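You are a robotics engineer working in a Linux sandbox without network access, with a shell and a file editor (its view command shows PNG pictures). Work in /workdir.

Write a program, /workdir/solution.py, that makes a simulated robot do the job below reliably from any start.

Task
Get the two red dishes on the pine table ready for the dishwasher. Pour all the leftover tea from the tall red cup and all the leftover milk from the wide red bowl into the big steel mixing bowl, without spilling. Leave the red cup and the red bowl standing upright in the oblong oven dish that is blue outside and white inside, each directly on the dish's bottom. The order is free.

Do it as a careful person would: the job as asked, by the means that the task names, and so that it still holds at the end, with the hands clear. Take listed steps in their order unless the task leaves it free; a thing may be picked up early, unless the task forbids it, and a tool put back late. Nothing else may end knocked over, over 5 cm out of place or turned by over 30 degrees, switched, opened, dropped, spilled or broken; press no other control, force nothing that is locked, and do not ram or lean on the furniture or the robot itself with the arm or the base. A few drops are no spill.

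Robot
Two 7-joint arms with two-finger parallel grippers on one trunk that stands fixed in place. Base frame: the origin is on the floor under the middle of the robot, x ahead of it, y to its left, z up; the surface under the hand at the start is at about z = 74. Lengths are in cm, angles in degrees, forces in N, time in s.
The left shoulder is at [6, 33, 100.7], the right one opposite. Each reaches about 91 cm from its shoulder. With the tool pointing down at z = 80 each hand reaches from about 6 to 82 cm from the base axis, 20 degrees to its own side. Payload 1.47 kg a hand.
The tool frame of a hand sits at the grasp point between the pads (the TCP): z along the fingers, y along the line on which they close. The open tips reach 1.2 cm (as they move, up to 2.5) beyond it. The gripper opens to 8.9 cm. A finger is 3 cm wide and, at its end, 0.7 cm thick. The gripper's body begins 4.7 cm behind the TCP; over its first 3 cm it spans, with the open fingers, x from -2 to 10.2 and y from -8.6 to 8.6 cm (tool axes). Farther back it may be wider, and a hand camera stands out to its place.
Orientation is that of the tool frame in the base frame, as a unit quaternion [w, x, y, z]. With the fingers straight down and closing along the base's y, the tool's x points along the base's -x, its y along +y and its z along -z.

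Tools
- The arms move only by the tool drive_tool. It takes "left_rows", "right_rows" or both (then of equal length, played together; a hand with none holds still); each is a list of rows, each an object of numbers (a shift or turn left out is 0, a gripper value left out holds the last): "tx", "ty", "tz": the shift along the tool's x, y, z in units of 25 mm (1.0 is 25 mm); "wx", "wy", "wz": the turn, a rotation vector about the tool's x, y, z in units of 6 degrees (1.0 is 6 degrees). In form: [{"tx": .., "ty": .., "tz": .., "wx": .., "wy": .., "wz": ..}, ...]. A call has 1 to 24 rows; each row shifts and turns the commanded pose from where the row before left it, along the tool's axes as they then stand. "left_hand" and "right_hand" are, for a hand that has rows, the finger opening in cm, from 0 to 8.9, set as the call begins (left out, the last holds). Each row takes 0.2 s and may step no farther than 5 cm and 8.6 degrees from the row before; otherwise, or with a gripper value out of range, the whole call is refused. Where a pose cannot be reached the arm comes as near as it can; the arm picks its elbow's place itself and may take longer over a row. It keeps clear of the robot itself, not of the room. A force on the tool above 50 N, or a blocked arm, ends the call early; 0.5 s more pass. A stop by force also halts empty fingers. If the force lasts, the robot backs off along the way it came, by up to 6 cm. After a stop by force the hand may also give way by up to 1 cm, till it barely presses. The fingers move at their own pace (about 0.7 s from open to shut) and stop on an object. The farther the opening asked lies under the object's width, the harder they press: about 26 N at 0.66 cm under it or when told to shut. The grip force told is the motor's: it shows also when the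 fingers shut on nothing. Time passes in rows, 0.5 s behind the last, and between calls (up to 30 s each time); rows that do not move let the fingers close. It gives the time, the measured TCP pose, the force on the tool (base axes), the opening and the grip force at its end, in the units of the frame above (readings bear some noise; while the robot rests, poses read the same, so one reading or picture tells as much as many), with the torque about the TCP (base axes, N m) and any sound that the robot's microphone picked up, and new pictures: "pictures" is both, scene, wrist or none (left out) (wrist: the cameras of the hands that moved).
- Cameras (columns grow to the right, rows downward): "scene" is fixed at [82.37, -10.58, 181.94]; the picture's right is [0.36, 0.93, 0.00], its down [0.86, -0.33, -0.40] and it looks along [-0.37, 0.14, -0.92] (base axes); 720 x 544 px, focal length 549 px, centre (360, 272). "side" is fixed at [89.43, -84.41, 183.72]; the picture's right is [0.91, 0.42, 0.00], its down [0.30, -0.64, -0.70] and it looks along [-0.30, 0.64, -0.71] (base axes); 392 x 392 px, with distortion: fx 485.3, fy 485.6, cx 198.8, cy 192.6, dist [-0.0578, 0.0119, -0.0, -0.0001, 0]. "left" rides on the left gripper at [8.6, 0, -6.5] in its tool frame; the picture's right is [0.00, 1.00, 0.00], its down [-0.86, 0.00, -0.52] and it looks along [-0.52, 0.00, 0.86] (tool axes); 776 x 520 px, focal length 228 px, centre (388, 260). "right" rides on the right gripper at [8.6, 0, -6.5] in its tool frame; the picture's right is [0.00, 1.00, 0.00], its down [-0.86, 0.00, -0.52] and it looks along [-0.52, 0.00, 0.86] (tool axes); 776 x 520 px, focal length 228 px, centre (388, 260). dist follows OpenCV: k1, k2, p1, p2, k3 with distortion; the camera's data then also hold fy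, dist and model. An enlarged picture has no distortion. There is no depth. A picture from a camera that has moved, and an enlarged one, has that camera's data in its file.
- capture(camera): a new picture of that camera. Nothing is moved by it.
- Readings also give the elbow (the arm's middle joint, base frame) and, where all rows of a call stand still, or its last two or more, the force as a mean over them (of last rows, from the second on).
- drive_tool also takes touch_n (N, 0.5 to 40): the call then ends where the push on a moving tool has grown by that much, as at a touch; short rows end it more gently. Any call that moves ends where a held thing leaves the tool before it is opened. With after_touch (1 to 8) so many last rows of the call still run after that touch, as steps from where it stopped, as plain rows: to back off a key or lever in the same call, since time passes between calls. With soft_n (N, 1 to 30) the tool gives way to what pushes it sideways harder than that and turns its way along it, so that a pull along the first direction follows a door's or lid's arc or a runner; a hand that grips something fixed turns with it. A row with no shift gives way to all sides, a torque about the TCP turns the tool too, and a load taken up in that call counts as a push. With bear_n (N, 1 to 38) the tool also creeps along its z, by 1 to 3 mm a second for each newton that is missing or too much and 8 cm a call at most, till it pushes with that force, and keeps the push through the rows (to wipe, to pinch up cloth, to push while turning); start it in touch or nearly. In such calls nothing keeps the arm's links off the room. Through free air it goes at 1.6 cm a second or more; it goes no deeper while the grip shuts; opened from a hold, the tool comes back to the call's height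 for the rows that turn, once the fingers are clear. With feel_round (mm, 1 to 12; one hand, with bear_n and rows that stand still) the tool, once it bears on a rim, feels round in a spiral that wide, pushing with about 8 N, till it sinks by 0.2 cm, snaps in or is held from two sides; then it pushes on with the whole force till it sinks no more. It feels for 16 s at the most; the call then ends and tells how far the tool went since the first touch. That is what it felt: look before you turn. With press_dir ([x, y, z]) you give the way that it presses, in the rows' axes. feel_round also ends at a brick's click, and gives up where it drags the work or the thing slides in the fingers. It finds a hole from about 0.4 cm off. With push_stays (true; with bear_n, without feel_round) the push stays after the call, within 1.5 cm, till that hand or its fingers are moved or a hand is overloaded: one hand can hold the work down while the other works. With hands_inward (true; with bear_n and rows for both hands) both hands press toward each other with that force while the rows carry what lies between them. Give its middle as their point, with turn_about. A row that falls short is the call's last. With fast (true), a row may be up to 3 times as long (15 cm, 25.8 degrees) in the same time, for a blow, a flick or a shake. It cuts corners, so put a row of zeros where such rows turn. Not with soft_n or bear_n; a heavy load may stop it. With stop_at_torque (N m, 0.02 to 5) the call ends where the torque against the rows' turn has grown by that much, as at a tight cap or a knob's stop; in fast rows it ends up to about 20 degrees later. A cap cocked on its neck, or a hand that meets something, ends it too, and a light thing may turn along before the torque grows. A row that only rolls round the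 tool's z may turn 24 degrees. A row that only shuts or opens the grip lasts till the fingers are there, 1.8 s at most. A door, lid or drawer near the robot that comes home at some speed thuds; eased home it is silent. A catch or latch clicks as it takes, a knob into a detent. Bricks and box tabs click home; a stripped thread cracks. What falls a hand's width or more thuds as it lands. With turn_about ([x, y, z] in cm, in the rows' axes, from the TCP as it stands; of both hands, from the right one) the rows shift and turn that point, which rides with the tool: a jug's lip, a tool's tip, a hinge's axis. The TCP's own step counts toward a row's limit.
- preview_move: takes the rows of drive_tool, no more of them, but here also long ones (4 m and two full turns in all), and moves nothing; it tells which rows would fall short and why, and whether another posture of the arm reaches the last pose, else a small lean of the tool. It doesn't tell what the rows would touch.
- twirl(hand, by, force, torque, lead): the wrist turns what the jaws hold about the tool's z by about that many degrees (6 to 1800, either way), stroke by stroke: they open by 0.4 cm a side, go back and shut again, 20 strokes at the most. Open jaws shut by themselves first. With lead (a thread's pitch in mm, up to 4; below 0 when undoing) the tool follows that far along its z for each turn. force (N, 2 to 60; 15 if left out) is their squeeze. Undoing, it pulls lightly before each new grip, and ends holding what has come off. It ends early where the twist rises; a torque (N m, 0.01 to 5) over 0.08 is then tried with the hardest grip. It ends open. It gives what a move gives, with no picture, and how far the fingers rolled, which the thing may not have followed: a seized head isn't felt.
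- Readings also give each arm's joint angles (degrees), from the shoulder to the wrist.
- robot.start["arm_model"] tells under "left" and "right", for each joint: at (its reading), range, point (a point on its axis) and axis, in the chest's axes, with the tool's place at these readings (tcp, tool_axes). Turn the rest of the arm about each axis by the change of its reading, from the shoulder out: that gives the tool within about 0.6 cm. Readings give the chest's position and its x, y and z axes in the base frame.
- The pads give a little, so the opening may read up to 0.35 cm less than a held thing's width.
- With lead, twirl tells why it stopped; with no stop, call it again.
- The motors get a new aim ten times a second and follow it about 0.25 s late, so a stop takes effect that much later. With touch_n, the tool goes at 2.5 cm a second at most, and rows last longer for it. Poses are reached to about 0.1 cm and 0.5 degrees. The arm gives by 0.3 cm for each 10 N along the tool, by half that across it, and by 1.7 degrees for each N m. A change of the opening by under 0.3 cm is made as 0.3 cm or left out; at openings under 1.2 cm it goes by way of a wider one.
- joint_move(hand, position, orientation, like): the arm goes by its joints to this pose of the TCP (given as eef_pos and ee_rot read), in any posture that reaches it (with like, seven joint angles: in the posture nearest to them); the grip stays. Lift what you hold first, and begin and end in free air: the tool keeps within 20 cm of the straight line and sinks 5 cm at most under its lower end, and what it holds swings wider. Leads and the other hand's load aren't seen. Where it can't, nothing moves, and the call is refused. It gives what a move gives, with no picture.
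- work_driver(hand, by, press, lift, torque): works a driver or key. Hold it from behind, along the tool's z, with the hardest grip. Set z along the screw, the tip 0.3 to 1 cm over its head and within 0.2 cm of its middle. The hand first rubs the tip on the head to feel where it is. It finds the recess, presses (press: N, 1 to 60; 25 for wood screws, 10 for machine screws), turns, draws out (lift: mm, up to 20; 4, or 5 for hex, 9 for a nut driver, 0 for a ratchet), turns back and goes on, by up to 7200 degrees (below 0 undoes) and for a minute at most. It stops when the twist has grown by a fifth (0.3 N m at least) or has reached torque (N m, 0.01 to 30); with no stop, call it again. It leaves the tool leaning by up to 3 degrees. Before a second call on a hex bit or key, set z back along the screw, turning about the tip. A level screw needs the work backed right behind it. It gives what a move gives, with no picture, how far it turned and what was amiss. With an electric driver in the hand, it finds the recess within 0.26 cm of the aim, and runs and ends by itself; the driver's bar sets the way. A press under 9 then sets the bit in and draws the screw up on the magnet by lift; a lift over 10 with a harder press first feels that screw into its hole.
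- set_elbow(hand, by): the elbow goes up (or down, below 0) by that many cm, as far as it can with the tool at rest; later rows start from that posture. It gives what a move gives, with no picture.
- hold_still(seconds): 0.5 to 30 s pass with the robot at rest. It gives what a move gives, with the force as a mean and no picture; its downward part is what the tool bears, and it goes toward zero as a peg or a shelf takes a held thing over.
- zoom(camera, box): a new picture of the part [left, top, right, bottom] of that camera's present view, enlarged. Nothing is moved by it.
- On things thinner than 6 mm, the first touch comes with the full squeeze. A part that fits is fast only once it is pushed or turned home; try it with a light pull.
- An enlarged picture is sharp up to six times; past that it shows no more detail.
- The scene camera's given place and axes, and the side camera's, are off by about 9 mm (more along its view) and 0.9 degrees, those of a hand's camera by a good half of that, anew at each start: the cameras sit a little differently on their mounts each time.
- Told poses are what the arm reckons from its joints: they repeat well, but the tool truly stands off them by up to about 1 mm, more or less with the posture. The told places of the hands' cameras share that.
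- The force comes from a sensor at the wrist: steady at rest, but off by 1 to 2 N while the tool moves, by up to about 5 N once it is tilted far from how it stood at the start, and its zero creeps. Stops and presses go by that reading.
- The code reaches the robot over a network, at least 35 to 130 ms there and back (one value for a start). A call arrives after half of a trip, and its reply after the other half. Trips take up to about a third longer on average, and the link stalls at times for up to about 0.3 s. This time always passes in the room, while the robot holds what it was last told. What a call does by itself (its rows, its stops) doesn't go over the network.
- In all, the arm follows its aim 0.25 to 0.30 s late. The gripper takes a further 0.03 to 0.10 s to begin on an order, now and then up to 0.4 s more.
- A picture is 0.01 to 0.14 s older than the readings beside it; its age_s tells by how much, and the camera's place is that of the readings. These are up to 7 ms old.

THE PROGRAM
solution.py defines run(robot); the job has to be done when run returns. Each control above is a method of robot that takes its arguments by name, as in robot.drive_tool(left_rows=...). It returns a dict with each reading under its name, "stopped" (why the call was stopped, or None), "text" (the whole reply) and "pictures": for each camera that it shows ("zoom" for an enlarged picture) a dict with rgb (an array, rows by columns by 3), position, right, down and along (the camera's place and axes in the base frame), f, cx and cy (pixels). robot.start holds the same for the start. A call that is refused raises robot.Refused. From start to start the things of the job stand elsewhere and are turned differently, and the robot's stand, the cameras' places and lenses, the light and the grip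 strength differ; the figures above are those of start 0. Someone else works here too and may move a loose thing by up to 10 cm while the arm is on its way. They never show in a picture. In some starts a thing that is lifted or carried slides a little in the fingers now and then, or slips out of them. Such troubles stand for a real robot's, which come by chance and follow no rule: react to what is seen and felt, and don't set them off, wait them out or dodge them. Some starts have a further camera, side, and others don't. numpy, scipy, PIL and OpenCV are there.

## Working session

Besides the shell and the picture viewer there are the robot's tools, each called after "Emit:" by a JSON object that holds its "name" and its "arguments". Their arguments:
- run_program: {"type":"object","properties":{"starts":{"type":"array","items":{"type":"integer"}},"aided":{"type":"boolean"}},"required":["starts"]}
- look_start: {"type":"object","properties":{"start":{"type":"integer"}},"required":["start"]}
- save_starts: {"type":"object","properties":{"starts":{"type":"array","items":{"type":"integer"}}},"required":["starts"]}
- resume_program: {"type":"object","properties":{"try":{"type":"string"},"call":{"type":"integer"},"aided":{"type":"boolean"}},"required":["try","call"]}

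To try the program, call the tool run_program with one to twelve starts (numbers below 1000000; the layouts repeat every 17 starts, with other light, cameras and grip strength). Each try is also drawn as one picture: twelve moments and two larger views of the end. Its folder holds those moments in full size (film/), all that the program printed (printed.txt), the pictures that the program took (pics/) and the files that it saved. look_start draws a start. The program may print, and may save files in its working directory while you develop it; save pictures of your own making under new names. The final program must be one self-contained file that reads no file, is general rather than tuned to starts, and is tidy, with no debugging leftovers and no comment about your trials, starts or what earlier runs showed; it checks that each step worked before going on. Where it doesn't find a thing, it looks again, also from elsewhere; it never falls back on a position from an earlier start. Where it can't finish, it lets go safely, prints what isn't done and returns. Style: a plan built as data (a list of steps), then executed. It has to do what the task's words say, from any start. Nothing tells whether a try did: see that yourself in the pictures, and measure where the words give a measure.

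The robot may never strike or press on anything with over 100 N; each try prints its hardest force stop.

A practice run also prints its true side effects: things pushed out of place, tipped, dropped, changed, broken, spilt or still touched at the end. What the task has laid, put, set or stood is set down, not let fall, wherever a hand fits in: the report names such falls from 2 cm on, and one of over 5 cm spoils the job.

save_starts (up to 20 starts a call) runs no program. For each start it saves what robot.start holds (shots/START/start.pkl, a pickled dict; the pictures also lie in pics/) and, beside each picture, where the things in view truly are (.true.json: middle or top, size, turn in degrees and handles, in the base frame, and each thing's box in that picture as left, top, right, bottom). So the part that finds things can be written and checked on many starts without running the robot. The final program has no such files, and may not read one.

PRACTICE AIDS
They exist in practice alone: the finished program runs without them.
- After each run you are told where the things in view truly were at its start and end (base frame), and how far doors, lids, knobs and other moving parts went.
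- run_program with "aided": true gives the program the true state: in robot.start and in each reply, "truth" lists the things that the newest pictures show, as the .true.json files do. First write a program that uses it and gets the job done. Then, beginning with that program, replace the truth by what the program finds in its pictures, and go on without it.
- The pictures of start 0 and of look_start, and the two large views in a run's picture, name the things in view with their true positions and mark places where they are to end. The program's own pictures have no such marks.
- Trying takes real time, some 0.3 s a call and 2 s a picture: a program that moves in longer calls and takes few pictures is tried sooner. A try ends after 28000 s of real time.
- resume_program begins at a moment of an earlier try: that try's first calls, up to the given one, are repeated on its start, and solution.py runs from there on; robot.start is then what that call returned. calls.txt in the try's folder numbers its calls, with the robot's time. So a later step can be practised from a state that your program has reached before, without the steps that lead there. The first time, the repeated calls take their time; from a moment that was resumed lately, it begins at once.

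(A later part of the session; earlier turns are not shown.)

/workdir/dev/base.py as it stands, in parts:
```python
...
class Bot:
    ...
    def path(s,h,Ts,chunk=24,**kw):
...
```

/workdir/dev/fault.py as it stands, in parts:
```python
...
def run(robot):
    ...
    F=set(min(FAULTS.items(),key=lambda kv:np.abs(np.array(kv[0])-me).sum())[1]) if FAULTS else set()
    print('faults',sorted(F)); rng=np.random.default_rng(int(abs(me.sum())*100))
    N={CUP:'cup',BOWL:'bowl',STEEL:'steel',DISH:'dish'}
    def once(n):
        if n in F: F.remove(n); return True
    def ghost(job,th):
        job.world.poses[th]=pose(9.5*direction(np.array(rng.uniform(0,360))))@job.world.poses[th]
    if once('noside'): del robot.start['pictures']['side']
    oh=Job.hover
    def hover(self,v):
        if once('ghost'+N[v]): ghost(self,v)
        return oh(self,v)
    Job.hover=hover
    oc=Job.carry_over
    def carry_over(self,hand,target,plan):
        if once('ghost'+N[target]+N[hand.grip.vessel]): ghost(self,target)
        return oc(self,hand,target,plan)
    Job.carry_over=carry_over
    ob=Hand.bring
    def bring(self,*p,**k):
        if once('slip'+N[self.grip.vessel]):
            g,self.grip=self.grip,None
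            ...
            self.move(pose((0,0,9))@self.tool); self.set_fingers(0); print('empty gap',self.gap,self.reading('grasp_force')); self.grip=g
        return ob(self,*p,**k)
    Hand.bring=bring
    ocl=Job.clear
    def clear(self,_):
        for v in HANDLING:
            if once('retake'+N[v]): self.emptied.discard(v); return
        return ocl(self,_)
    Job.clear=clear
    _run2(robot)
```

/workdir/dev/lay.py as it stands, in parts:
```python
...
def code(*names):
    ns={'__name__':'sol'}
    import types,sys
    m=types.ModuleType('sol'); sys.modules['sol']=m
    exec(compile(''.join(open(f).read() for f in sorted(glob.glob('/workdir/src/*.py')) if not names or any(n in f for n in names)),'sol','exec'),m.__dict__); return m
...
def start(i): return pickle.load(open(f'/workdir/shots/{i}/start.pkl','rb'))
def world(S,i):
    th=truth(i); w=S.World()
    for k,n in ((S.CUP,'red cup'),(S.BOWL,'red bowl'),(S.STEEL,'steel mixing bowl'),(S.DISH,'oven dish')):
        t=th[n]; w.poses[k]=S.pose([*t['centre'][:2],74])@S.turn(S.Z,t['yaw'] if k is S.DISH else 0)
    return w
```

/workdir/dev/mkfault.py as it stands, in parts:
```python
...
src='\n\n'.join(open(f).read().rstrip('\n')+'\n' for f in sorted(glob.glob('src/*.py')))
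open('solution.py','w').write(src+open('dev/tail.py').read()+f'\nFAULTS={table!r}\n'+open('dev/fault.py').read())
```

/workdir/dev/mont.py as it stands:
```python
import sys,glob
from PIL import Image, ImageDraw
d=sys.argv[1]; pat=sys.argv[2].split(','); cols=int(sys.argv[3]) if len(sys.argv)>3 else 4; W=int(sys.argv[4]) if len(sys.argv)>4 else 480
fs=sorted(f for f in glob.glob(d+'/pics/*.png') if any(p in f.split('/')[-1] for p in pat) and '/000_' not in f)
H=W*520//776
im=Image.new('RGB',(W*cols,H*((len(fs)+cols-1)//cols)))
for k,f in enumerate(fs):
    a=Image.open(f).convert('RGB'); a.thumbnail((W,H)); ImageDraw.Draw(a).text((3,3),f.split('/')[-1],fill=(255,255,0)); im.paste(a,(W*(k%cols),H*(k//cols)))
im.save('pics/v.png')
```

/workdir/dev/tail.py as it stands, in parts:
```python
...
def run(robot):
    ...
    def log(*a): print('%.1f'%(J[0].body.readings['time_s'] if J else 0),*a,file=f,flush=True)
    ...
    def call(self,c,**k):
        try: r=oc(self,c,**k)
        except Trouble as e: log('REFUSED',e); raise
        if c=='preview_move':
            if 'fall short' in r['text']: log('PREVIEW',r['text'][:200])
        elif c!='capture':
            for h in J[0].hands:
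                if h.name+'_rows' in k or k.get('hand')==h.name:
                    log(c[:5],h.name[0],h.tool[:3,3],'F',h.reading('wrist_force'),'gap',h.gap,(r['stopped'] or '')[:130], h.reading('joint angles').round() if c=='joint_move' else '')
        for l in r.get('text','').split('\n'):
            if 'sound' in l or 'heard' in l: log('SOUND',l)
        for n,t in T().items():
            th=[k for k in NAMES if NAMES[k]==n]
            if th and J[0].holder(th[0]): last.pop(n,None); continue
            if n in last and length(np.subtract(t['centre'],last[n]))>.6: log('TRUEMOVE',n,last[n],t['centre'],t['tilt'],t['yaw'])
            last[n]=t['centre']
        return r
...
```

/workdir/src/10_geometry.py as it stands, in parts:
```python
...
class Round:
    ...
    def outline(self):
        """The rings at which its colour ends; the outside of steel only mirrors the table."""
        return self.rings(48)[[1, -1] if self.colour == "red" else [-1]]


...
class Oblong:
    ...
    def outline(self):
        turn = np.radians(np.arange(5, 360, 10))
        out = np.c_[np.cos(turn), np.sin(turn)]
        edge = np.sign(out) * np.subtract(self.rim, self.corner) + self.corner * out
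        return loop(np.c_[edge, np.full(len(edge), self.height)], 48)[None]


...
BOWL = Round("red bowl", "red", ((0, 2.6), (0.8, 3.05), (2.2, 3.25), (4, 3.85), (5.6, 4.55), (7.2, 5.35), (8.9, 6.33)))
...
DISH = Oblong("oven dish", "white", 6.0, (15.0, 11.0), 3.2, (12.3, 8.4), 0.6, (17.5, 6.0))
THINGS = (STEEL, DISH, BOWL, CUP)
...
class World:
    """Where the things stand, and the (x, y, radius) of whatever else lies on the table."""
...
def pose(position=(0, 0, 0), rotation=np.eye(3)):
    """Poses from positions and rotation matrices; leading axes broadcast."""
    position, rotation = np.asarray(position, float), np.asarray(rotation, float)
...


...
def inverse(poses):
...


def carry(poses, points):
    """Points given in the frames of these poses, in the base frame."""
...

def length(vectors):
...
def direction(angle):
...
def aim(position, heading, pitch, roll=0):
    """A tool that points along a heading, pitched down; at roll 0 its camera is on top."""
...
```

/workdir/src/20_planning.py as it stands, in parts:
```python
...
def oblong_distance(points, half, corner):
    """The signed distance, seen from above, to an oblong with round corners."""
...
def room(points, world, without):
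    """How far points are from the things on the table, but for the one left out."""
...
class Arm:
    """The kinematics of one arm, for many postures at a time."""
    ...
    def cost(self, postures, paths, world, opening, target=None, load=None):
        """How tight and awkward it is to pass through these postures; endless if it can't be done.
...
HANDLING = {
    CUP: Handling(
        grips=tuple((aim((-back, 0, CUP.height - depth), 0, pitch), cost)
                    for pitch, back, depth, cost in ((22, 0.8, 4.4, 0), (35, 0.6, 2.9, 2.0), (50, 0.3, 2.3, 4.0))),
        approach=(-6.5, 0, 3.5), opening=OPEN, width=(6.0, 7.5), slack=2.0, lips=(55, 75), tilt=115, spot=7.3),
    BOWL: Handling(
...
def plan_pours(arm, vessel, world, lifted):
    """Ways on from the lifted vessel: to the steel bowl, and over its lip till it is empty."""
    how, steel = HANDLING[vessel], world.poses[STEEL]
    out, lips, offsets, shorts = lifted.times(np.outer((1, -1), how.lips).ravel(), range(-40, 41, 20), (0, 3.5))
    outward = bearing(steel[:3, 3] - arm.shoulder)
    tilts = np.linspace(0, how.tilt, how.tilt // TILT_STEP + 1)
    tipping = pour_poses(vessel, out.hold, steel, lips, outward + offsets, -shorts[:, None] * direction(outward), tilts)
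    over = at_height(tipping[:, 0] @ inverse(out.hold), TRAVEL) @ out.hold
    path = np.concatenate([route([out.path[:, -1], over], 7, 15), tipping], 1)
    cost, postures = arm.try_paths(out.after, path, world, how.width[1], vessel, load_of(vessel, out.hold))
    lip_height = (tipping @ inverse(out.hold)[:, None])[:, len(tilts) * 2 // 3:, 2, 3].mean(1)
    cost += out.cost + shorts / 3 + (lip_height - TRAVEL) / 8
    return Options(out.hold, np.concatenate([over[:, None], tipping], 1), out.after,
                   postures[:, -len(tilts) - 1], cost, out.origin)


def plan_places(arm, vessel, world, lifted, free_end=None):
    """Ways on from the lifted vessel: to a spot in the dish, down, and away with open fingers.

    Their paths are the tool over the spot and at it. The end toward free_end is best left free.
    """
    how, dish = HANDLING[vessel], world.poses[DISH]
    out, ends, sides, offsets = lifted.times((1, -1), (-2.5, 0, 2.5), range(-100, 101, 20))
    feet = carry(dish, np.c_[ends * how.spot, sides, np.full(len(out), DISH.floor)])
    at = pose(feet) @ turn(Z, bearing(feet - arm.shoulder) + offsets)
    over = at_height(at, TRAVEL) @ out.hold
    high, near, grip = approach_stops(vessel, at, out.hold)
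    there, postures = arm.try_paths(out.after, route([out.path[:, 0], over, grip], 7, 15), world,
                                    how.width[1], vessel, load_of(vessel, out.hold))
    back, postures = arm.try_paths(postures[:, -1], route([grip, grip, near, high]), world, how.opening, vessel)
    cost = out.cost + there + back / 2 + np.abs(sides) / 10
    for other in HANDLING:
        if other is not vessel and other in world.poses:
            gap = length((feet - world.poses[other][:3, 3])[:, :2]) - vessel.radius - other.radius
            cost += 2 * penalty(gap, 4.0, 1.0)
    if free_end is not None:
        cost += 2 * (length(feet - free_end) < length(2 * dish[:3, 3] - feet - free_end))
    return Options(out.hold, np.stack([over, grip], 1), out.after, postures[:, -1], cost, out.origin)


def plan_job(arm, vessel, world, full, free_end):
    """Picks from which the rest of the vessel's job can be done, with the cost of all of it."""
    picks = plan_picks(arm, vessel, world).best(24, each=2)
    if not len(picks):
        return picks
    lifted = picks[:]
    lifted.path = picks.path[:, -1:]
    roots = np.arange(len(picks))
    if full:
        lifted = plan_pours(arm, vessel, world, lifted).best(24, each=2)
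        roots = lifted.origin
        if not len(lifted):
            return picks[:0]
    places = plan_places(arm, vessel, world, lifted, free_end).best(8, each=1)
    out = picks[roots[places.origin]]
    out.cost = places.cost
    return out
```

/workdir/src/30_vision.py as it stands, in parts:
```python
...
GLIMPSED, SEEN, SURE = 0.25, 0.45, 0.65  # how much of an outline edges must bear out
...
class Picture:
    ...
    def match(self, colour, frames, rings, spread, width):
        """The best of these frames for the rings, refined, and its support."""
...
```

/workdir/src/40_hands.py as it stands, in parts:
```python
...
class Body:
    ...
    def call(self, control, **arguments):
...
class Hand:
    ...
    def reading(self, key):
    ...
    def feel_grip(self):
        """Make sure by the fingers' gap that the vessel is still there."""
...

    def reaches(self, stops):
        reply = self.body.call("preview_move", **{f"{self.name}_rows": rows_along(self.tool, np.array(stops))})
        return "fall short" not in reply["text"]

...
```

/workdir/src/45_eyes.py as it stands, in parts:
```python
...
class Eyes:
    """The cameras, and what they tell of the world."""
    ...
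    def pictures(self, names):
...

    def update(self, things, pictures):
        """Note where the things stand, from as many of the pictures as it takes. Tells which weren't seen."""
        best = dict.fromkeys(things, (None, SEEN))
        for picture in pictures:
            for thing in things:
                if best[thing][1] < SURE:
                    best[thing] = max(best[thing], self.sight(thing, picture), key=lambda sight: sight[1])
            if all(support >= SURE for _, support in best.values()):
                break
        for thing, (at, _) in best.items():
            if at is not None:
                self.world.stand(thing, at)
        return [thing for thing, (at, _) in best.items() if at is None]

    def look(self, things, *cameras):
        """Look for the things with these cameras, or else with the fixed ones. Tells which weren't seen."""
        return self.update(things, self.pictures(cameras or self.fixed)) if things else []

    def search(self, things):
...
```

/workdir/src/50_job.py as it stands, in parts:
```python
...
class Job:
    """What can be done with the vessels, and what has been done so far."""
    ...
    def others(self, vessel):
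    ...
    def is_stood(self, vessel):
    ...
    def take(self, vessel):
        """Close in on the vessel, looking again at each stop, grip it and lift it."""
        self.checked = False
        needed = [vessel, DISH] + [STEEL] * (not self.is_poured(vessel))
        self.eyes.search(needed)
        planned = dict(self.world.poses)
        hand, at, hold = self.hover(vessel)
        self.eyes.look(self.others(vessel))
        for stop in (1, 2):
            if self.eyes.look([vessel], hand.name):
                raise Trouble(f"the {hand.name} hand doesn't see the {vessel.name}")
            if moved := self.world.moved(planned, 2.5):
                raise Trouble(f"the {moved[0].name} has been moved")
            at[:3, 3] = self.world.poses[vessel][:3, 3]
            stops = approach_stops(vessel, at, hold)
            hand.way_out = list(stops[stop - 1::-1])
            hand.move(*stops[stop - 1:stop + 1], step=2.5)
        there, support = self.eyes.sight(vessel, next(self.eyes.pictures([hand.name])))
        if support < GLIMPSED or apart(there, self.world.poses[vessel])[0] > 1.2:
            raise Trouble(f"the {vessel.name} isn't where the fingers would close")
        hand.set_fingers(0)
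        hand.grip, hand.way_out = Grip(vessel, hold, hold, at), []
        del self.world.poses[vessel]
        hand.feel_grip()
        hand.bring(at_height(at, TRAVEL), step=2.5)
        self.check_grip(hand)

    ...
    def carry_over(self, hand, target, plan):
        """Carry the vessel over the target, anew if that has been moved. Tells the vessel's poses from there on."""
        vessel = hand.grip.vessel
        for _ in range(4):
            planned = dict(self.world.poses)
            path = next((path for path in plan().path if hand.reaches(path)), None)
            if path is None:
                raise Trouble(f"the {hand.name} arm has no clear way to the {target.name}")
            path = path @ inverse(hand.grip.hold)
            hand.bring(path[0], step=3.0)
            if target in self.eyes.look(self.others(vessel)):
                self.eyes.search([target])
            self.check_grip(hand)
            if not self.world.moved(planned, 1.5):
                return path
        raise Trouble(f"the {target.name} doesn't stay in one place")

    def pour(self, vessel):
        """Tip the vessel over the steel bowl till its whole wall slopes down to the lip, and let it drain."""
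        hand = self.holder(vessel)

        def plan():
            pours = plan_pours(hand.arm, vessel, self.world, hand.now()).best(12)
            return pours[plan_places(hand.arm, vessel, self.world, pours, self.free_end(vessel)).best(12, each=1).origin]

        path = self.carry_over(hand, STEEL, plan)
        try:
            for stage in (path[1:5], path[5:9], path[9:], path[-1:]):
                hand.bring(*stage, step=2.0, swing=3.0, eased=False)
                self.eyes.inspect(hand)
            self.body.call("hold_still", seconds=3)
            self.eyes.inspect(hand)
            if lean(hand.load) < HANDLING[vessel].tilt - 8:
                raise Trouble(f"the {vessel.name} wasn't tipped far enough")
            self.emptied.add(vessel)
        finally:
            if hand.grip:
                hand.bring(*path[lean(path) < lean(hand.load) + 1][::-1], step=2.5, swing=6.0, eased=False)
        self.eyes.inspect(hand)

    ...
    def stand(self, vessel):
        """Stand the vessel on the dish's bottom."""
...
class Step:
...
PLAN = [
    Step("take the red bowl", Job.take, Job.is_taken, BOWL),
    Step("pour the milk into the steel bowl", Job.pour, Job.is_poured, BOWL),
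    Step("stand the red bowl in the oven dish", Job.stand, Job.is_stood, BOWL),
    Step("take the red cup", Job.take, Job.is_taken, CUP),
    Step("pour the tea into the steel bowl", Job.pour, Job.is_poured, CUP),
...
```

Emit:
{"name": "run_program", "arguments": {"starts": [2,4,5,32,11,6,7,17], "aided": true}}

```text
start 2: the program ran to its end; ended at 221 s after 121 calls; force stops 0; side effects: none; picture: runs/012_start2/film.png
truly, at the start (base frame, cm): red cup middle [49.7, -21.7, 81.3], turned 5.0 degrees; steel mixing bowl middle [74.0, -27.0, 80.2], turned -110.0 degrees; oven dish middle [31.8, 3.7, 77.0], turned -100.0 degrees; red bowl middle [62.0, 6.4, 78.5], turned 9.0 degrees
truly, at the end (base frame, cm): red cup middle [32.7, -3.9, 81.9], turned 70.0 degrees; steel mixing bowl middle [74.0, -27.0, 80.2], turned -110.0 degrees; oven dish middle [31.8, 3.7, 77.0], turned -100.0 degrees; red bowl middle [32.4, 10.2, 79.1], turned 46.0 degrees
faults ['slipbowl', 'slipcup']
empty gap 0.0 22.9
take the red bowl: the red bowl is not between the right fingers
empty gap 0.0 22.5
take the red cup: the red cup is not between the right fingers
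all done

start 4: the program ran to its end; ended at 159 s after 85 calls; force stops 0; side effects: none; picture: runs/012_start4/film.png
truly, at the start (base frame, cm): red cup middle [55.3, -42.8, 81.3], turned -134.0 degrees; steel mixing bowl middle [70.0, -19.7, 80.2], turned 180.0 degrees; oven dish middle [36.9, 1.1, 77.0], turned -76.0 degrees; red bowl middle [63.5, 3.1, 78.5], turned 102.0 degrees
truly, at the end (base frame, cm): red cup middle [39.0, -5.7, 81.9], turned -60.0 degrees; steel mixing bowl middle [70.0, -19.7, 80.2], turned 180.0 degrees; oven dish middle [36.9, 1.1, 77.0], turned -76.0 degrees; red bowl middle [38.3, 7.8, 79.1], turned 64.0 degrees
faults ['ghostbowl', 'ghostcup']
all done

start 5: the program ran to its end; ended at 178 s after 108 calls; force stops 0; side effects: none; picture: runs/012_start5/film.png
truly, at the start (base frame, cm): red cup middle [64.6, -40.9, 81.3], turned -50.0 degrees; steel mixing bowl middle [70.0, -18.4, 80.2], turned -180.0 degrees; oven dish middle [27.9, 0.6, 77.0], turned 92.0 degrees; red bowl middle [56.7, 7.9, 78.5], turned -175.0 degrees
truly, at the end (base frame, cm): red cup middle [28.2, -6.4, 81.9], turned 28.0 degrees; steel mixing bowl middle [70.0, -18.4, 80.2], turned -180.0 degrees; oven dish middle [27.9, 0.6, 77.0], turned 92.0 degrees; red bowl middle [27.4, 7.5, 79.1], turned -121.0 degrees
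faults ['ghostdishbowl', 'ghostdishcup', 'ghoststeelbowl', 'ghoststeelcup']
all done

start 32: the program ran to its end; ended at 160 s after 91 calls; force stops 0; side effects: none; picture: runs/012_start32/film.png
truly, at the start (base frame, cm): red cup middle [49.0, -30.3, 81.3], turned -64.0 degrees; steel mixing bowl middle [66.5, -9.1, 80.2], turned 87.0 degrees; oven dish middle [29.5, -12.7, 77.0], turned 83.0 degrees; red bowl middle [65.5, 15.5, 78.5], turned 91.0 degrees
truly, at the end (base frame, cm): red cup middle [27.6, -20.5, 81.9], turned -124.0 degrees; steel mixing bowl middle [66.5, -9.1, 80.2], turned 87.0 degrees; oven dish middle [29.5, -12.7, 77.0], turned 83.0 degrees; red bowl middle [30.5, -6.1, 79.1], turned 112.0 degrees
faults ['noside']
all done

start 11: the program ran to its end; ended at 159 s after 90 calls; force stops 0; side effects: none; picture: runs/012_start11/film.png
truly, at the start (base frame, cm): red cup middle [75.7, -33.2, 81.3], turned 110.0 degrees; steel mixing bowl middle [81.3, -11.7, 80.2], turned 4.0 degrees; oven dish middle [43.2, -4.4, 77.0], turned -82.0 degrees; red bowl middle [64.4, 29.0, 78.5], turned 118.0 degrees
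truly, at the end (base frame, cm): red cup middle [43.9, -10.6, 81.9], turned 180.0 degrees; steel mixing bowl middle [81.3, -11.7, 80.2], turned 4.0 degrees; oven dish middle [43.2, -4.4, 77.0], turned -82.0 degrees; red bowl middle [42.8, 3.0, 79.1], turned 104.0 degrees
faults ['ghostbowl', 'ghostcup', 'noside']
take the red cup: the right hand doesn't see the red cup
all done

start 6: the program ran to its end; ended at 172 s after 90 calls; force stops 0; side effects: none; picture: runs/012_start6/film.png
truly, at the start (base frame, cm): red cup middle [58.7, -26.8, 81.3], turned -173.0 degrees; steel mixing bowl middle [69.3, -6.6, 80.2], turned -7.0 degrees; oven dish middle [30.5, -4.4, 77.0], turned -90.0 degrees; red bowl middle [46.9, 23.8, 78.5], turned -44.0 degrees
truly, at the end (base frame, cm): red cup middle [32.4, -11.0, 81.9], turned -93.0 degrees; steel mixing bowl middle [69.3, -6.6, 80.2], turned -7.0 degrees; oven dish middle [30.5, -4.4, 77.0], turned -90.0 degrees; red bowl middle [30.2, 2.4, 79.1], turned -9.0 degrees
faults ['retakecup']
all done

start 7: the program ran to its end; ended at 160 s after 85 calls; force stops 0; side effects: none; picture: runs/012_start7/film.png
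truly, at the start (base frame, cm): red cup middle [50.1, -16.7, 81.3], turned -104.0 degrees; steel mixing bowl middle [77.4, -23.9, 80.2], turned -106.0 degrees; oven dish middle [32.1, -8.5, 77.0], turned 88.0 degrees; red bowl middle [62.7, 5.9, 78.5], turned 178.0 degrees
truly, at the end (base frame, cm): red cup middle [34.1, -15.9, 81.9], turned -67.0 degrees; steel mixing bowl middle [77.4, -23.9, 80.2], turned -106.0 degrees; oven dish middle [32.1, -8.5, 77.0], turned 88.0 degrees; red bowl middle [31.8, -1.8, 79.1], turned -129.0 degrees
faults ['retakebowl']
all done

start 17: the program ran to its end; ended at 210 s after 122 calls; force stops 0; side effects: none; picture: runs/012_start17/film.png
truly, at the start (base frame, cm): red cup middle [61.9, -27.2, 81.3], turned 53.0 degrees; steel mixing bowl middle [73.0, -4.4, 80.2], turned 103.0 degrees; oven dish middle [32.4, -2.4, 77.0], turned 93.0 degrees; red bowl middle [71.9, 20.6, 78.5], turned -98.0 degrees
truly, at the end (base frame, cm): red cup middle [34.4, -10.2, 81.9], turned 139.0 degrees; steel mixing bowl middle [73.0, -4.4, 80.2], turned 103.0 degrees; oven dish middle [32.4, -2.4, 77.0], turned 93.0 degrees; red bowl middle [31.9, 3.5, 79.1], turned -55.0 degrees
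faults ['ghostdishcup', 'noside', 'slipbowl', 'slipcup']
empty gap 0.0 19.5
take the red bowl: the red bowl is not between the left fingers
empty gap 0.0 15.6
take the red cup: the red cup is not between the right fingers
all done
```

```bash
cd /workdir && grep -n "red cup" runs/012_start11/log.txt | sed -n 1,22p | cut -c1-150; python dev/s.py runs/012_start* | cut -c1-330 | grep -v "^   "
python - <<'EOF'
s=open('dev/fault.py').read()
s=s.replace("""    oh=Job.hover
    def hover(self,v):
        if once('ghost'+N[v]): ghost(self,v)
        return oh(self,v)
    Job.hover=hover
""","""    oh=Eyes.search
    def search(self,things):
        oh(self,things)
        if len(things)==3 and things[1] is DISH and once('ghost'+N[things[0]]): ghost(self,things[0])
    Eyes.search=search
""").replace("    Job.clear=clear\n","    PLAN[-1]=Step(PLAN[-1].words,clear,Job.is_clear)\n")
open('dev/fault.py','w').write(s)
EOF
```

```text
4:0.0   see scene red cup 0.92 [ 75.4 -33.2] err [-0.3  0. ]
16:16.8   see scene red cup 0.92 [ 75.4 -33.2] err [-0.3 -0. ]
28:32.5   see scene red cup 0.93 [ 75.4 -33.2] err [-0.3  0. ]
45:62.5   see scene red cup 0.91 [ 75.4 -33.2] err [-0.3 -0. ]
53:78.6   see scene red cup 0.91 [ 75.3 -33.2] err [-0.4 -0. ]
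56:78.6 plan left red cup [ 9.9  9.9 10.  10.1] pitch 22
57:78.6 plan right red cup [3.1 3.1 3.1 3.2] pitch 22
64:91.1   see right red cup 0.00 [ 68.3 -26.8] err [-7.4  6.4]
65:91.1   see scene red cup 0.93 [ 75.4 -33.2] err [-0.3 -0. ]
68:91.1 plan left red cup [] 
69:91.1 plan right red cup [3.1 3.1 3.1 3.1] pitch 22
75:97.5   see right red cup 0.90 [ 76.1 -33.1] err [0.4 0.1]
77:101.0   see right red cup 0.85 [ 76.  -33.2] err [ 0.3 -0. ]
79:103.0   see right red cup 0.83 [ 75.7 -33.3] err [ 0.  -0.1]
82:107.8   held red cup 0.93 slid [ 0.2  0.1 -0.1] lean 0 z 91.0 err [ 0. -0.  0.] 0
87:111.6   held red cup 0.94 slid [ 0.2  0.1 -0.1] lean 0 z 91.1 err [ 0.1 -0.   0.1] 1
89:115.8   held red cup 0.88 slid [ 0.1  0.1 -0.1] lean 31 z 89.9 err [ 0.1 -0.  -0. ] 32
91:119.8   held red cup 0.95 slid [ 0.1  0.1 -0.1] lean 73 z 91.1 err [ 0.  -0.1 -0. ] 73
93:123.8   held red cup 0.96 slid [ 0.   0.  -0.1] lean 115 z 99.6 err [ 0.   0.1 -0.1] 115
95:124.8   held red cup 0.96 slid [ 0.   0.  -0.1] lean 115 z 99.8 err [ 0.1  0.  -0. ] 115
96:128.6   held red cup 0.96 slid [ 0.   0.  -0.1] lean 115 z 99.7 err [ 0.1  0.  -0. ] 115
99:135.0   held red cup 0.94 slid [ 0.1  0.1 -0.1] lean 1 z 90.9 err [ 0.1  0.  -0. ] 1
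012_start11 bl6.8 br- cl9.9 cr3.1 cl- cr3.1 | Fbr1.1 Fbs0.3 Fcr0.8 Fdo1.0 Hb0.4 Hc0.1 Wbr0.5 Wcr0.4 | slid {'bowl': (0.3, 0.5), 'cup': (-0.1, -0.0)} low ['23.8:Wbr0.37', '91.1:Wcr0.0']
012_start17 bl3.7 br7.5 bl3.7 br5.9 cl5.4 cr3.6 cl6.1pitch 35 cr3.6 | Fbr0.8 Fbs0.8 Fcr0.9 Fdo1.0 Hb0.4 Hc0.3 Wbr0.3 Wcr0.4 | slid {'bowl': (0.3, 0.6), 'cup': (0.0, 0.1)} low []
012_start2 bl- br3.3 bl- br3.3 cl8.6 cr3.6 cl8.5 cr3.6 | Fbr0.7 Fbs1.0 Fcr0.3 Fdo0.2 Hb0.4 Hc0.2 Wbr0.6 Wcr0.2 | slid {'bowl': (0.3, 0.5), 'cup': (-0.8, -0.0)} low []
012_start32 bl3.9 br4. cl5.1pitch 35 cr5.1 | Fbr1.1 Fbs1.0 Fcr0.5 Fdo0.1 Hb0.5 Hc0.8 Wbr0.6 Wcr0.1 Wdo0.3 | slid {'bowl': (0.1, 0.4), 'cup': (-0.2, -0.0)} low ['135.4:Wdo0.11', '135.4:Wdo0.37']
012_start4 bl4.7 br3.8 cl- cr3.4 | Fbr0.9 Fbs0.3 Fcr0.6 Fdo0.4 Hb0.6 Hc0.3 Wbr1.0 Wcr0.2 | slid {'bowl': (0.1, 1.3), 'cup': (-0.3, 0.1)} low []
012_start5 bl4.8 br3.4 cl- cr3.5 | Fbr0.9 Fbs0.8 Fcr0.7 Fdo0.5 Hb0.5 Hc0.2 Wbr0.5 Wcr0.4 | slid {'bowl': (0.2, 0.4), 'cup': (-0.9, -0.0)} low ['31.6:Wbr0.41']
012_start6 bl3.8 br3.4 cl5.3 cr3.9 | Fbr0.5 Fbs0.7 Fcr0.7 Fdo0.8 Hb0.4 Hc0.2 Wbr0.7 Wcr0.2 | slid {'bowl': (0.3, 1.3), 'cup': (-0.2, -0.1)} low []
012_start7 bl- br3.3 cl9.7 cr4.5 | Fbr0.6 Fbs0.8 Fcr0.6 Fdo0.4 Hb0.5 Hc0.2 Wbr0.2 Wcr0.2 | slid {'bowl': (-0.1, 0.2), 'cup': (0.2, 0.3)} low []
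```

```bash
cd /workdir && cat > dev/sl.py <<'EOF'
import sys,re
for d in sys.argv[1:]:
    S={}
    for l in open(d+'/log.txt'):
        m=re.match(r'(\S+) +held red (\w+) ([\d.]+) slid \[(.*?)\] lean (\d+)',l)
        if m: v=list(map(float,m[4].split())); S.setdefault(m[2],[]).append((float(m[1]),v[0],v[2],int(m[5])))
    for k,s in S.items():
        if max(abs(x[2]) for x in s)>.8: print(d[5:],k,' '.join(f'{t:.0f}s/{a}°:{x:+.1f},{z:+.1f}' for t,x,z,a in s))
EOF
python dev/sl.py runs/009_* runs/01[012]_*
```

```text
009_start1 bowl 34s/2°:-0.1,+0.4 39s/1°:-0.2,+0.5 46s/32°:-0.1,+0.5 51s/73°:-0.1,+0.5 54s/105°:-0.1,+0.4 56s/105°:-0.2,+0.5 59s/105°:-0.2,+0.5 67s/1°:-0.5,+1.2 72s/0°:-0.8,+1.7 84s/0°:-0.8,+1.7
009_start1 cup 112s/1°:+0.0,+3.8 114s/1°:+0.0,+3.8 123s/0°:+0.0,+3.8 148s/1°:-0.0,+0.1 154s/1°:+0.0,+0.1 158s/31°:-0.0,+0.2 162s/74°:-0.0,+0.2 166s/115°:-0.0,+0.1 167s/115°:-0.0,+0.2 171s/115°:-0.0,+0.2 177s/0°:+0.0,+0.0 182s/1°:+0.0,+0.1 192s/2°:+0.2,-0.1
010_start11 bowl 28s/1°:-0.0,+0.2 32s/1°:+0.0,+0.2 38s/31°:-0.0,+0.4 42s/74°:+0.1,+0.3 46s/105°:+0.2,+0.3 47s/104°:+0.2,+0.3 50s/104°:+0.2,+0.3 57s/2°:-0.2,+1.3 62s/0°:-0.3,+1.3 72s/0°:-0.3,+1.3
010_start13 bowl 32s/2°:-0.1,+0.1 36s/1°:-0.2,+0.3 43s/32°:-0.1,+0.3 48s/74°:-0.0,+0.2 51s/104°:+0.2,+0.1 52s/105°:+0.2,+0.2 56s/105°:+0.2,+0.4 64s/0°:+0.1,+0.4 68s/2°:-0.3,+1.0 79s/1°:-0.3,+0.9
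010_start15 bowl 30s/3°:-0.1,+0.2 33s/2°:-0.4,+1.0 40s/31°:-0.4,+1.0 45s/73°:-0.2,+0.8 48s/105°:-0.1,+0.7 49s/105°:-0.1,+0.8 53s/105°:-0.1,+0.8 61s/0°:-0.1,+0.9 66s/0°:-0.2,+0.9 76s/1°:-0.2,+1.0
010_start16 bowl 33s/2°:-0.0,+0.2 38s/1°:-0.1,+0.4 46s/30°:-0.1,+0.5 50s/74°:-0.1,+0.5 54s/104°:-0.0,+0.6 55s/105°:-0.1,+0.8 59s/105°:-0.1,+0.8 67s/3°:-0.2,+1.3 71s/1°:-0.3,+1.2 82s/1°:-0.6,+1.6
010_start17 cup 105s/0°:+0.1,+1.5 109s/1°:+0.0,+1.7 113s/32°:-0.0,+1.7 117s/74°:+0.0,+1.7 121s/115°:+0.1,+1.6 122s/115°:+0.0,+1.6 126s/115°:+0.0,+1.7 132s/1°:+0.1,+1.6 137s/2°:+0.3,+1.3 147s/1°:+0.6,+1.2
010_start20 bowl 32s/2°:+0.0,+0.3 36s/1°:-0.1,+0.5 43s/31°:-0.1,+0.5 48s/71°:-0.0,+0.6 51s/103°:-0.0,+0.7 52s/104°:+0.0,+0.7 56s/104°:+0.1,+0.8 64s/1°:-0.0,+1.1 68s/1°:-0.0,+1.0 80s/0°:-0.1,+0.9
011_start21 bowl 41s/2°:+0.0,+0.5 46s/1°:-0.1,+0.7 54s/31°:-0.5,+1.2 59s/73°:-0.3,+1.1 62s/103°:-0.4,+1.1 63s/105°:-0.3,+1.1 67s/104°:-0.2,+1.0 75s/0°:-0.2,+1.2 80s/0°:-0.2,+1.2 91s/1°:-0.6,+1.8
011_start22 bowl 48s/2°:+0.0,+0.2 53s/1°:-0.1,+0.4 62s/32°:-0.0,+0.6 66s/73°:-0.2,+0.9 70s/103°:-0.2,+1.3 71s/105°:-0.3,+1.4 74s/105°:-0.2,+1.4 82s/3°:-0.4,+1.8 87s/3°:-0.6,+2.0 99s/1°:-0.7,+2.0
011_start23 bowl 46s/2°:-0.1,+0.2 52s/1°:-0.3,+0.6 60s/31°:-0.3,+0.6 65s/74°:-0.2,+0.5 68s/105°:-0.1,+0.5 70s/105°:-0.1,+0.6 74s/105°:-0.1,+0.6 81s/4°:-0.1,+0.7 86s/0°:-0.2,+0.9 97s/0°:-0.3,+0.9
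011_start25 bowl 46s/2°:-0.2,+0.4 53s/1°:-0.3,+0.5 62s/31°:-0.2,+0.4 66s/74°:-0.2,+0.5 70s/105°:-0.1,+0.5 71s/105°:-0.1,+0.5 75s/104°:+0.1,+0.4 84s/2°:-0.2,+1.0 91s/1°:-0.3,+1.1 103s/1°:-0.5,+1.2
012_start4 bowl 32s/3°:-0.0,+0.1 37s/1°:-0.0,+0.3 44s/31°:+0.0,+0.5 49s/73°:+0.1,+0.4 52s/105°:+0.1,+0.4 53s/105°:+0.1,+0.3 57s/105°:+0.1,+0.3 64s/4°:-0.1,+0.8 70s/1°:-0.2,+1.0 81s/1°:-0.4,+1.3
012_start5 cup 118s/1°:+0.2,-0.0 123s/1°:+0.3,-0.0 126s/1°:+0.3,-0.0 130s/31°:+0.0,-0.5 134s/73°:+0.0,-0.6 138s/115°:-0.0,-0.6 140s/115°:-0.0,-0.5 143s/115°:-0.0,-0.5 150s/2°:+0.1,-0.9 154s/1°:+0.1,-0.9 157s/1°:+0.1,-0.9 168s/0°:+0.1,-0.9
012_start6 bowl 38s/2°:-0.0,+0.4 44s/0°:-0.1,+0.5 52s/31°:+0.0,+0.4 56s/74°:+0.0,+0.4 60s/105°:+0.0,+0.3 61s/105°:+0.1,+0.3 65s/105°:+0.1,+0.3 73s/0°:-0.0,+0.5 77s/2°:-0.3,+1.1 88s/2°:-0.4,+1.3
```

```bash
cd /workdir && cat dev/lay.py dev/p1.py; ls runs/011_start21/pics | head -40 | tr '\n' ' '
```

```text
import pickle,json,glob,numpy as np
def code(*names):
    ns={'__name__':'sol'}
    import types,sys
    m=types.ModuleType('sol'); sys.modules['sol']=m
    exec(compile(''.join(open(f).read() for f in sorted(glob.glob('/workdir/src/*.py')) if not names or any(n in f for n in names)),'sol','exec'),m.__dict__); return m
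def truth(i):
    th={}
    for f in glob.glob(f'/workdir/shots/{i}/pics/*.true.json'):
        for t in json.load(open(f))['things']: th[t['name']]=t
    return th
def start(i): return pickle.load(open(f'/workdir/shots/{i}/start.pkl','rb'))
def world(S,i):
    th=truth(i); w=S.World()
    for k,n in ((S.CUP,'red cup'),(S.BOWL,'red bowl'),(S.STEEL,'steel mixing bowl'),(S.DISH,'oven dish')):
        t=th[n]; w.poses[k]=S.pose([*t['centre'][:2],74])@S.turn(S.Z,t['yaw'] if k is S.DISH else 0)
    return w
import sys,time; sys.path.insert(0,'dev')
from lay import *
np.set_printoptions(suppress=True,linewidth=200,precision=1)
S=code('10_','20_')
for i in map(int,sys.argv[1:]):
    st=start(i); w=world(S,i); arms=[S.Arm(st,h) for h in ('left','right')]
    for v in (S.BOWL,S.CUP):
        res=[]
        for a in arms:
            t=time.time(); o=S.plan_job(a,v,w,True,arms[1].shoulder if v is S.BOWL else None); dt=time.time()-t
            if len(o):
                p=o[:1]; g=p.path[0,-1]; l=p[:]; l.path=p.path[:,-1:]; l.cost=l.cost*0
                po=S.plan_pours(a,v,w,l).best(4); pl=S.plan_places(a,v,w,po,arms[1].shoulder if v is S.BOWL else None).best(1)
                po=po[pl.origin]
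                print(i,v.name,a.name,'%.1fs'%dt,o.cost[:3],'head %.0f pitch %.0f'%(S.bearing(g[:3,2]),S.lean(g)-90),p.before[0].round(),'pour %.1f'%po.cost[0],po.after[0].round(),'place %.1f'%(pl.cost[0]-po.cost[0]),pl.after[0].round())
                res.append((o.cost[0],pl.path[0,-1]@S.inverse(pl.hold[0])))
            else: print(i,v.name,a.name,'%.1fs'%dt,'none')
        if res: w.poses[v]=min(res,key=lambda r:r[0])[1]
000_left.json 000_left.png 000_right.json 000_right.png 000_scene.json 000_scene.png 000_side.json 000_side.png 001_scene.json 001_scene.png 007_scene.json 007_scene.png 008_right.json 008_right.png 010_right.json 010_right.png 013_right.json 013_right.png 016_right.json 016_right.png 020_scene.json 020_scene.png 021_right.json 021_right.png 025_right.json 025_right.png 028_right.json 028_right.png 030_right.json 030_right.png 032_right.json 032_right.png 035_right.json 035_right.png 039_right.json 039_right.png 043_scene.json 043_scene.png 044_right.json 044_right.png 
```

```bash
cd /workdir && python - <<'EOF'
def sub(f,a,b):
    s=open(f).read(); assert s.count(a)==1,(f,a,s.count(a)); open(f,'w').write(s.replace(a,b))
f='src/20_planning.py'
sub(f,'''and over its lip till it is empty."""
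''','''and over its lip till it is empty."""
    if not lifted:
        return lifted
''')
sub(f,'''is best left free.
    """
''','''is best left free.
    """
    if not lifted:
        return lifted
''')
sub(f,'''    if not len(picks):
        return picks
    lifted = picks[:]''','''    lifted = picks[:]''')
sub(f,'''        if not len(lifted):
            return picks[:0]
''','')
f='src/45_eyes.py'
sub(f,'''    def update(self, things, pictures):
        """Note where the things stand, from as many of the pictures as it takes. Tells which weren't seen."""
        best = dict.fromkeys(things, (None, SEEN))''','''    def update(self, things, pictures, enough=SEEN):
        """Note where the things stand, from as many of the pictures as it takes. Tells which weren't seen."""
        best = dict.fromkeys(things, (None, 0))''')
sub(f,'''        for thing, (at, _) in best.items():
            if at is not None:
                self.world.stand(thing, at)
        return [thing for thing, (at, _) in best.items() if at is None]

    def look(self, things, *cameras):
        """Look for the things with these cameras, or else with the fixed ones. Tells which weren't seen."""
        return self.update(things, self.pictures(cameras or self.fixed)) if things else []
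''','''        for thing, (at, support) in best.items():
            if support >= SEEN:
                self.world.stand(thing, at)
        return [thing for thing, (_, support) in best.items() if support < enough]

    def look(self, things, *cameras, enough=SEEN):
        """Look for the things with these cameras, or else with the fixed ones. Tells which weren't seen."""
        return self.update(things, self.pictures(cameras or self.fixed), enough) if things else []
''')
f='src/50_job.py'
sub(f,'''            if target in self.eyes.look(self.others(vessel)):''','''            if target in self.eyes.look(self.others(vessel), enough=GLIMPSED):''')
sub(f,'''        self.eyes.search(needed)
''','''        self.eyes.search(needed)
        if self.is_stood(vessel):
            return
''')
sub(f,'''            self.body.call("hold_still", seconds=3)
''','''            hand.drain()
''')
f='src/40_hands.py'
sub(f,'''    def reaches(self, stops):''','''    def drain(self):
        """Hold still till the load gets no lighter."""
        weight = np.inf
        for _ in range(8):
            self.body.call("hold_still", seconds=1.5)
            before, weight = weight, -self.reading("wrist_force")[2]
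            if before - weight < 0.05:
                break
        self.feel_grip()

    def reaches(self, stops):''')
sub('dev/tail.py',"        elif c!='capture':","        elif c=='hold_still': log('hold',[r[h.name+'_wrist_force'] for h in J[0].hands if h.grip])\n        elif c!='capture':")
EOF
cat > dev/p2.py <<'EOF'
"""planner feasibility, optionally with a thing shifted"""
import sys,time,dataclasses; sys.path.insert(0,'dev')
from lay import *
S=code('10_','20_')
depth=float(sys.argv[1]); n=int(sys.argv[2]); rng=np.random.default_rng(int(sys.argv[3]))
r=np.interp(depth,*np.transpose(S.BOWL.wall))-.13
S.HANDLING[S.BOWL]=dataclasses.replace(S.HANDLING[S.BOWL],grips=tuple((S.aim((-r,0,depth),0,62,roll),0) for roll in (90,-90)))
out=[]
for i in range(17):
  for k in range(max(n,1)):
    st=start(i); w=world(S,i); arms=[S.Arm(st,h) for h in ('left','right')]; tag=''
    while n:
        th=S.THINGS[rng.integers(4)]; w=world(S,i); a=rng.uniform(0,360); w.poses[th]=S.pose(rng.uniform(6,10)*S.direction(np.array(a)))@w.poses[th]
        pts=S.carry(w.poses[th],th.outline.reshape(-1,3)*(1,1,0))
        if S.room(pts,S.World({k:v for k,v in w.poses.items() if k is not th}),None).min()>1 and (th is S.DISH or S.oblong_distance((S.inverse(w.poses[S.DISH])@w.poses[th])[:3,3],S.DISH.rim,3)>0): tag=f'{th.name.split()[0]}{th.name.split()[1][0]}{w.poses[th][:2,3].round()}'; break
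    cs=[]
    for v in (S.BOWL,S.CUP):
        res=[]; fe=min((a.shoulder for a in arms),key=lambda s:S.length(s-w.poses[S.CUP][:3,3])) if v is S.BOWL else None
        for a in arms:
            o=S.plan_job(a,v,w,True,fe)
            if len(o): res.append((o.cost[0],a,o))
        if not res: cs.append('NONE'); continue
        c,a,o=min(res,key=lambda r:r[0]); l=o[:1]; l.path=l.path[:,-1:]
        pl=S.plan_places(a,v,w,S.plan_pours(a,v,w,l).best(12),fe).best(1)
        w.poses[v]=pl.path[0,-1]@S.inverse(pl.hold[0]); cs.append(f'{a.name[0]}{c:.1f}')
    if not n: print(i,*cs,end=' | ',flush=True)
    elif 'NONE' in cs or max(float(c[1:]) for c in cs)>9: print(i,tag,*cs,flush=True)
print()
EOF
(python dev/p2.py 7.0 0 0 > /tmp/a.txt 2>&1 &  python dev/p2.py 6.0 0 0 > /tmp/b.txt 2>&1; wait); cat /tmp/a.txt /tmp/b.txt
```

```text
0 l3.7 r3.5 | 1 r3.3 r4.3 | 2 r3.3 r3.6 | 3 r3.5 r7.3 | 4 r3.7 r3.3 | 5 r3.4 r3.5 | 6 r3.4 r3.9 | 7 r3.3 r4.4 | 8 r3.8 r4.4 | 9 r3.5 r5.0 | 10 r3.7 r4.1 | 11 l6.9 r3.1 | 12 r3.5 r5.5 | 13 r3.3 r4.0 | 14 r3.5 r5.3 | 15 l3.7 l5.0 | 16 r3.4 r4.5 | 
0 l3.7 r3.5 | 1 r3.2 r4.3 | 2 r3.3 r3.6 | 3 r3.7 r7.3 | 4 r3.7 r3.3 | 5 r3.4 r3.5 | 6 r3.5 r3.9 | 7 r3.4 r4.4 | 8 r3.9 r4.4 | 9 r3.7 r5.0 | 10 r3.8 r4.1 | 11 l7.2 r3.1 | 12 r3.6 r5.5 | 13 r3.4 r4.0 | 14 r3.7 r5.3 | 15 l3.8 l5.0 | 16 r3.5 r4.5 | 
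```

```bash
cd /workdir && (python dev/p2.py 6.0 5 1 > /tmp/a.txt 2>&1 &  python dev/p2.py 6.0 5 2 > /tmp/b.txt 2>&1 &) ; python - <<'EOF'
import re,glob
for d in sorted(glob.glob('runs/01[01]_*')):
    L=open(d+'/log.txt').read().split('\n'); out={}
    for l in L:
        m=re.match(r'(\S+) drive \w \[(.*?)\] F \[(.*?)\] gap ([\d.]+)',l)
        if m:
            g=float(m[4]); k='b' if g<1 else 'c' if 6<g<7.5 else None
            if k: out.setdefault(k,[]).append(float(m[3].split()[2]))
    print(d[9:],{k:(round(v[0]-v[1],1),round(v[0]-v[-4],1)) for k,v in out.items()},end=' ')
EOF
python dev/mont.py runs/011_start22 right 4 400
```

```text
start10 {'b': (1.7, 0.8), 'c': (1.8, 0.6)} start11 {'b': (3.1, 2.4), 'c': (1.7, 0.6)} start12 {'b': (1.2, 0.2), 'c': (1.4, 0.2)} start13 {'b': (1.3, 0.8), 'c': (1.7, 0.8)} start14 {'b': (1.9, 0.3), 'c': (1.9, 1.1)} start15 {'b': (2.3, 1.5), 'c': (1.8, 1.0)} start16 {'b': (1.6, 1.6), 'c': (1.6, 2.9)} start17 {'b': (1.3, 0.5), 'c': (1.8, 0.8)} start18 {'b': (0.9, 1.0), 'c': (1.2, 1.4)} start19 {'b': (1.3, 1.0), 'c': (1.7, 0.6)} start20 {'b': (2.2, 1.6), 'c': (1.7, 0.8)} start9 {'b': (1.8, 2.8), 'c': (1.4, 1.8)} start21 {'b': (1.8, 1.1), 'c': (1.8, 0.6)} start22 {'b': (1.7, 1.4), 'c': (1.7, 0.9)} start23 {'b': (1.6, 0.8), 'c': (1.5, 0.6)} start24 {'b': (2.1, 1.6), 'c': (1.7, 1.2)} start25 {'b': (1.4, 0.7), 'c': (1.4, 0.4)} start26 {'b': (2.3, 2.0), 'c': (1.6, 1.0)} start27 {'b': (1.3, 0.6), 'c': (1.5, 0.6)} start28 {'b': (1.2, 0.3), 'c': (1.8, 0.9)} start29 {'b': (1.2, 0.6), 'c': (1.5, 1.0)} start30 {'b': (1.6, 1.0), 'c': (1.8, 0.9)} start31 {'b': (2.2, 1.4), 'c': (1.4, 0.8)} start32 {'b': (1.8, 1.7), 'c': (2.0, 0.9)} 
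```

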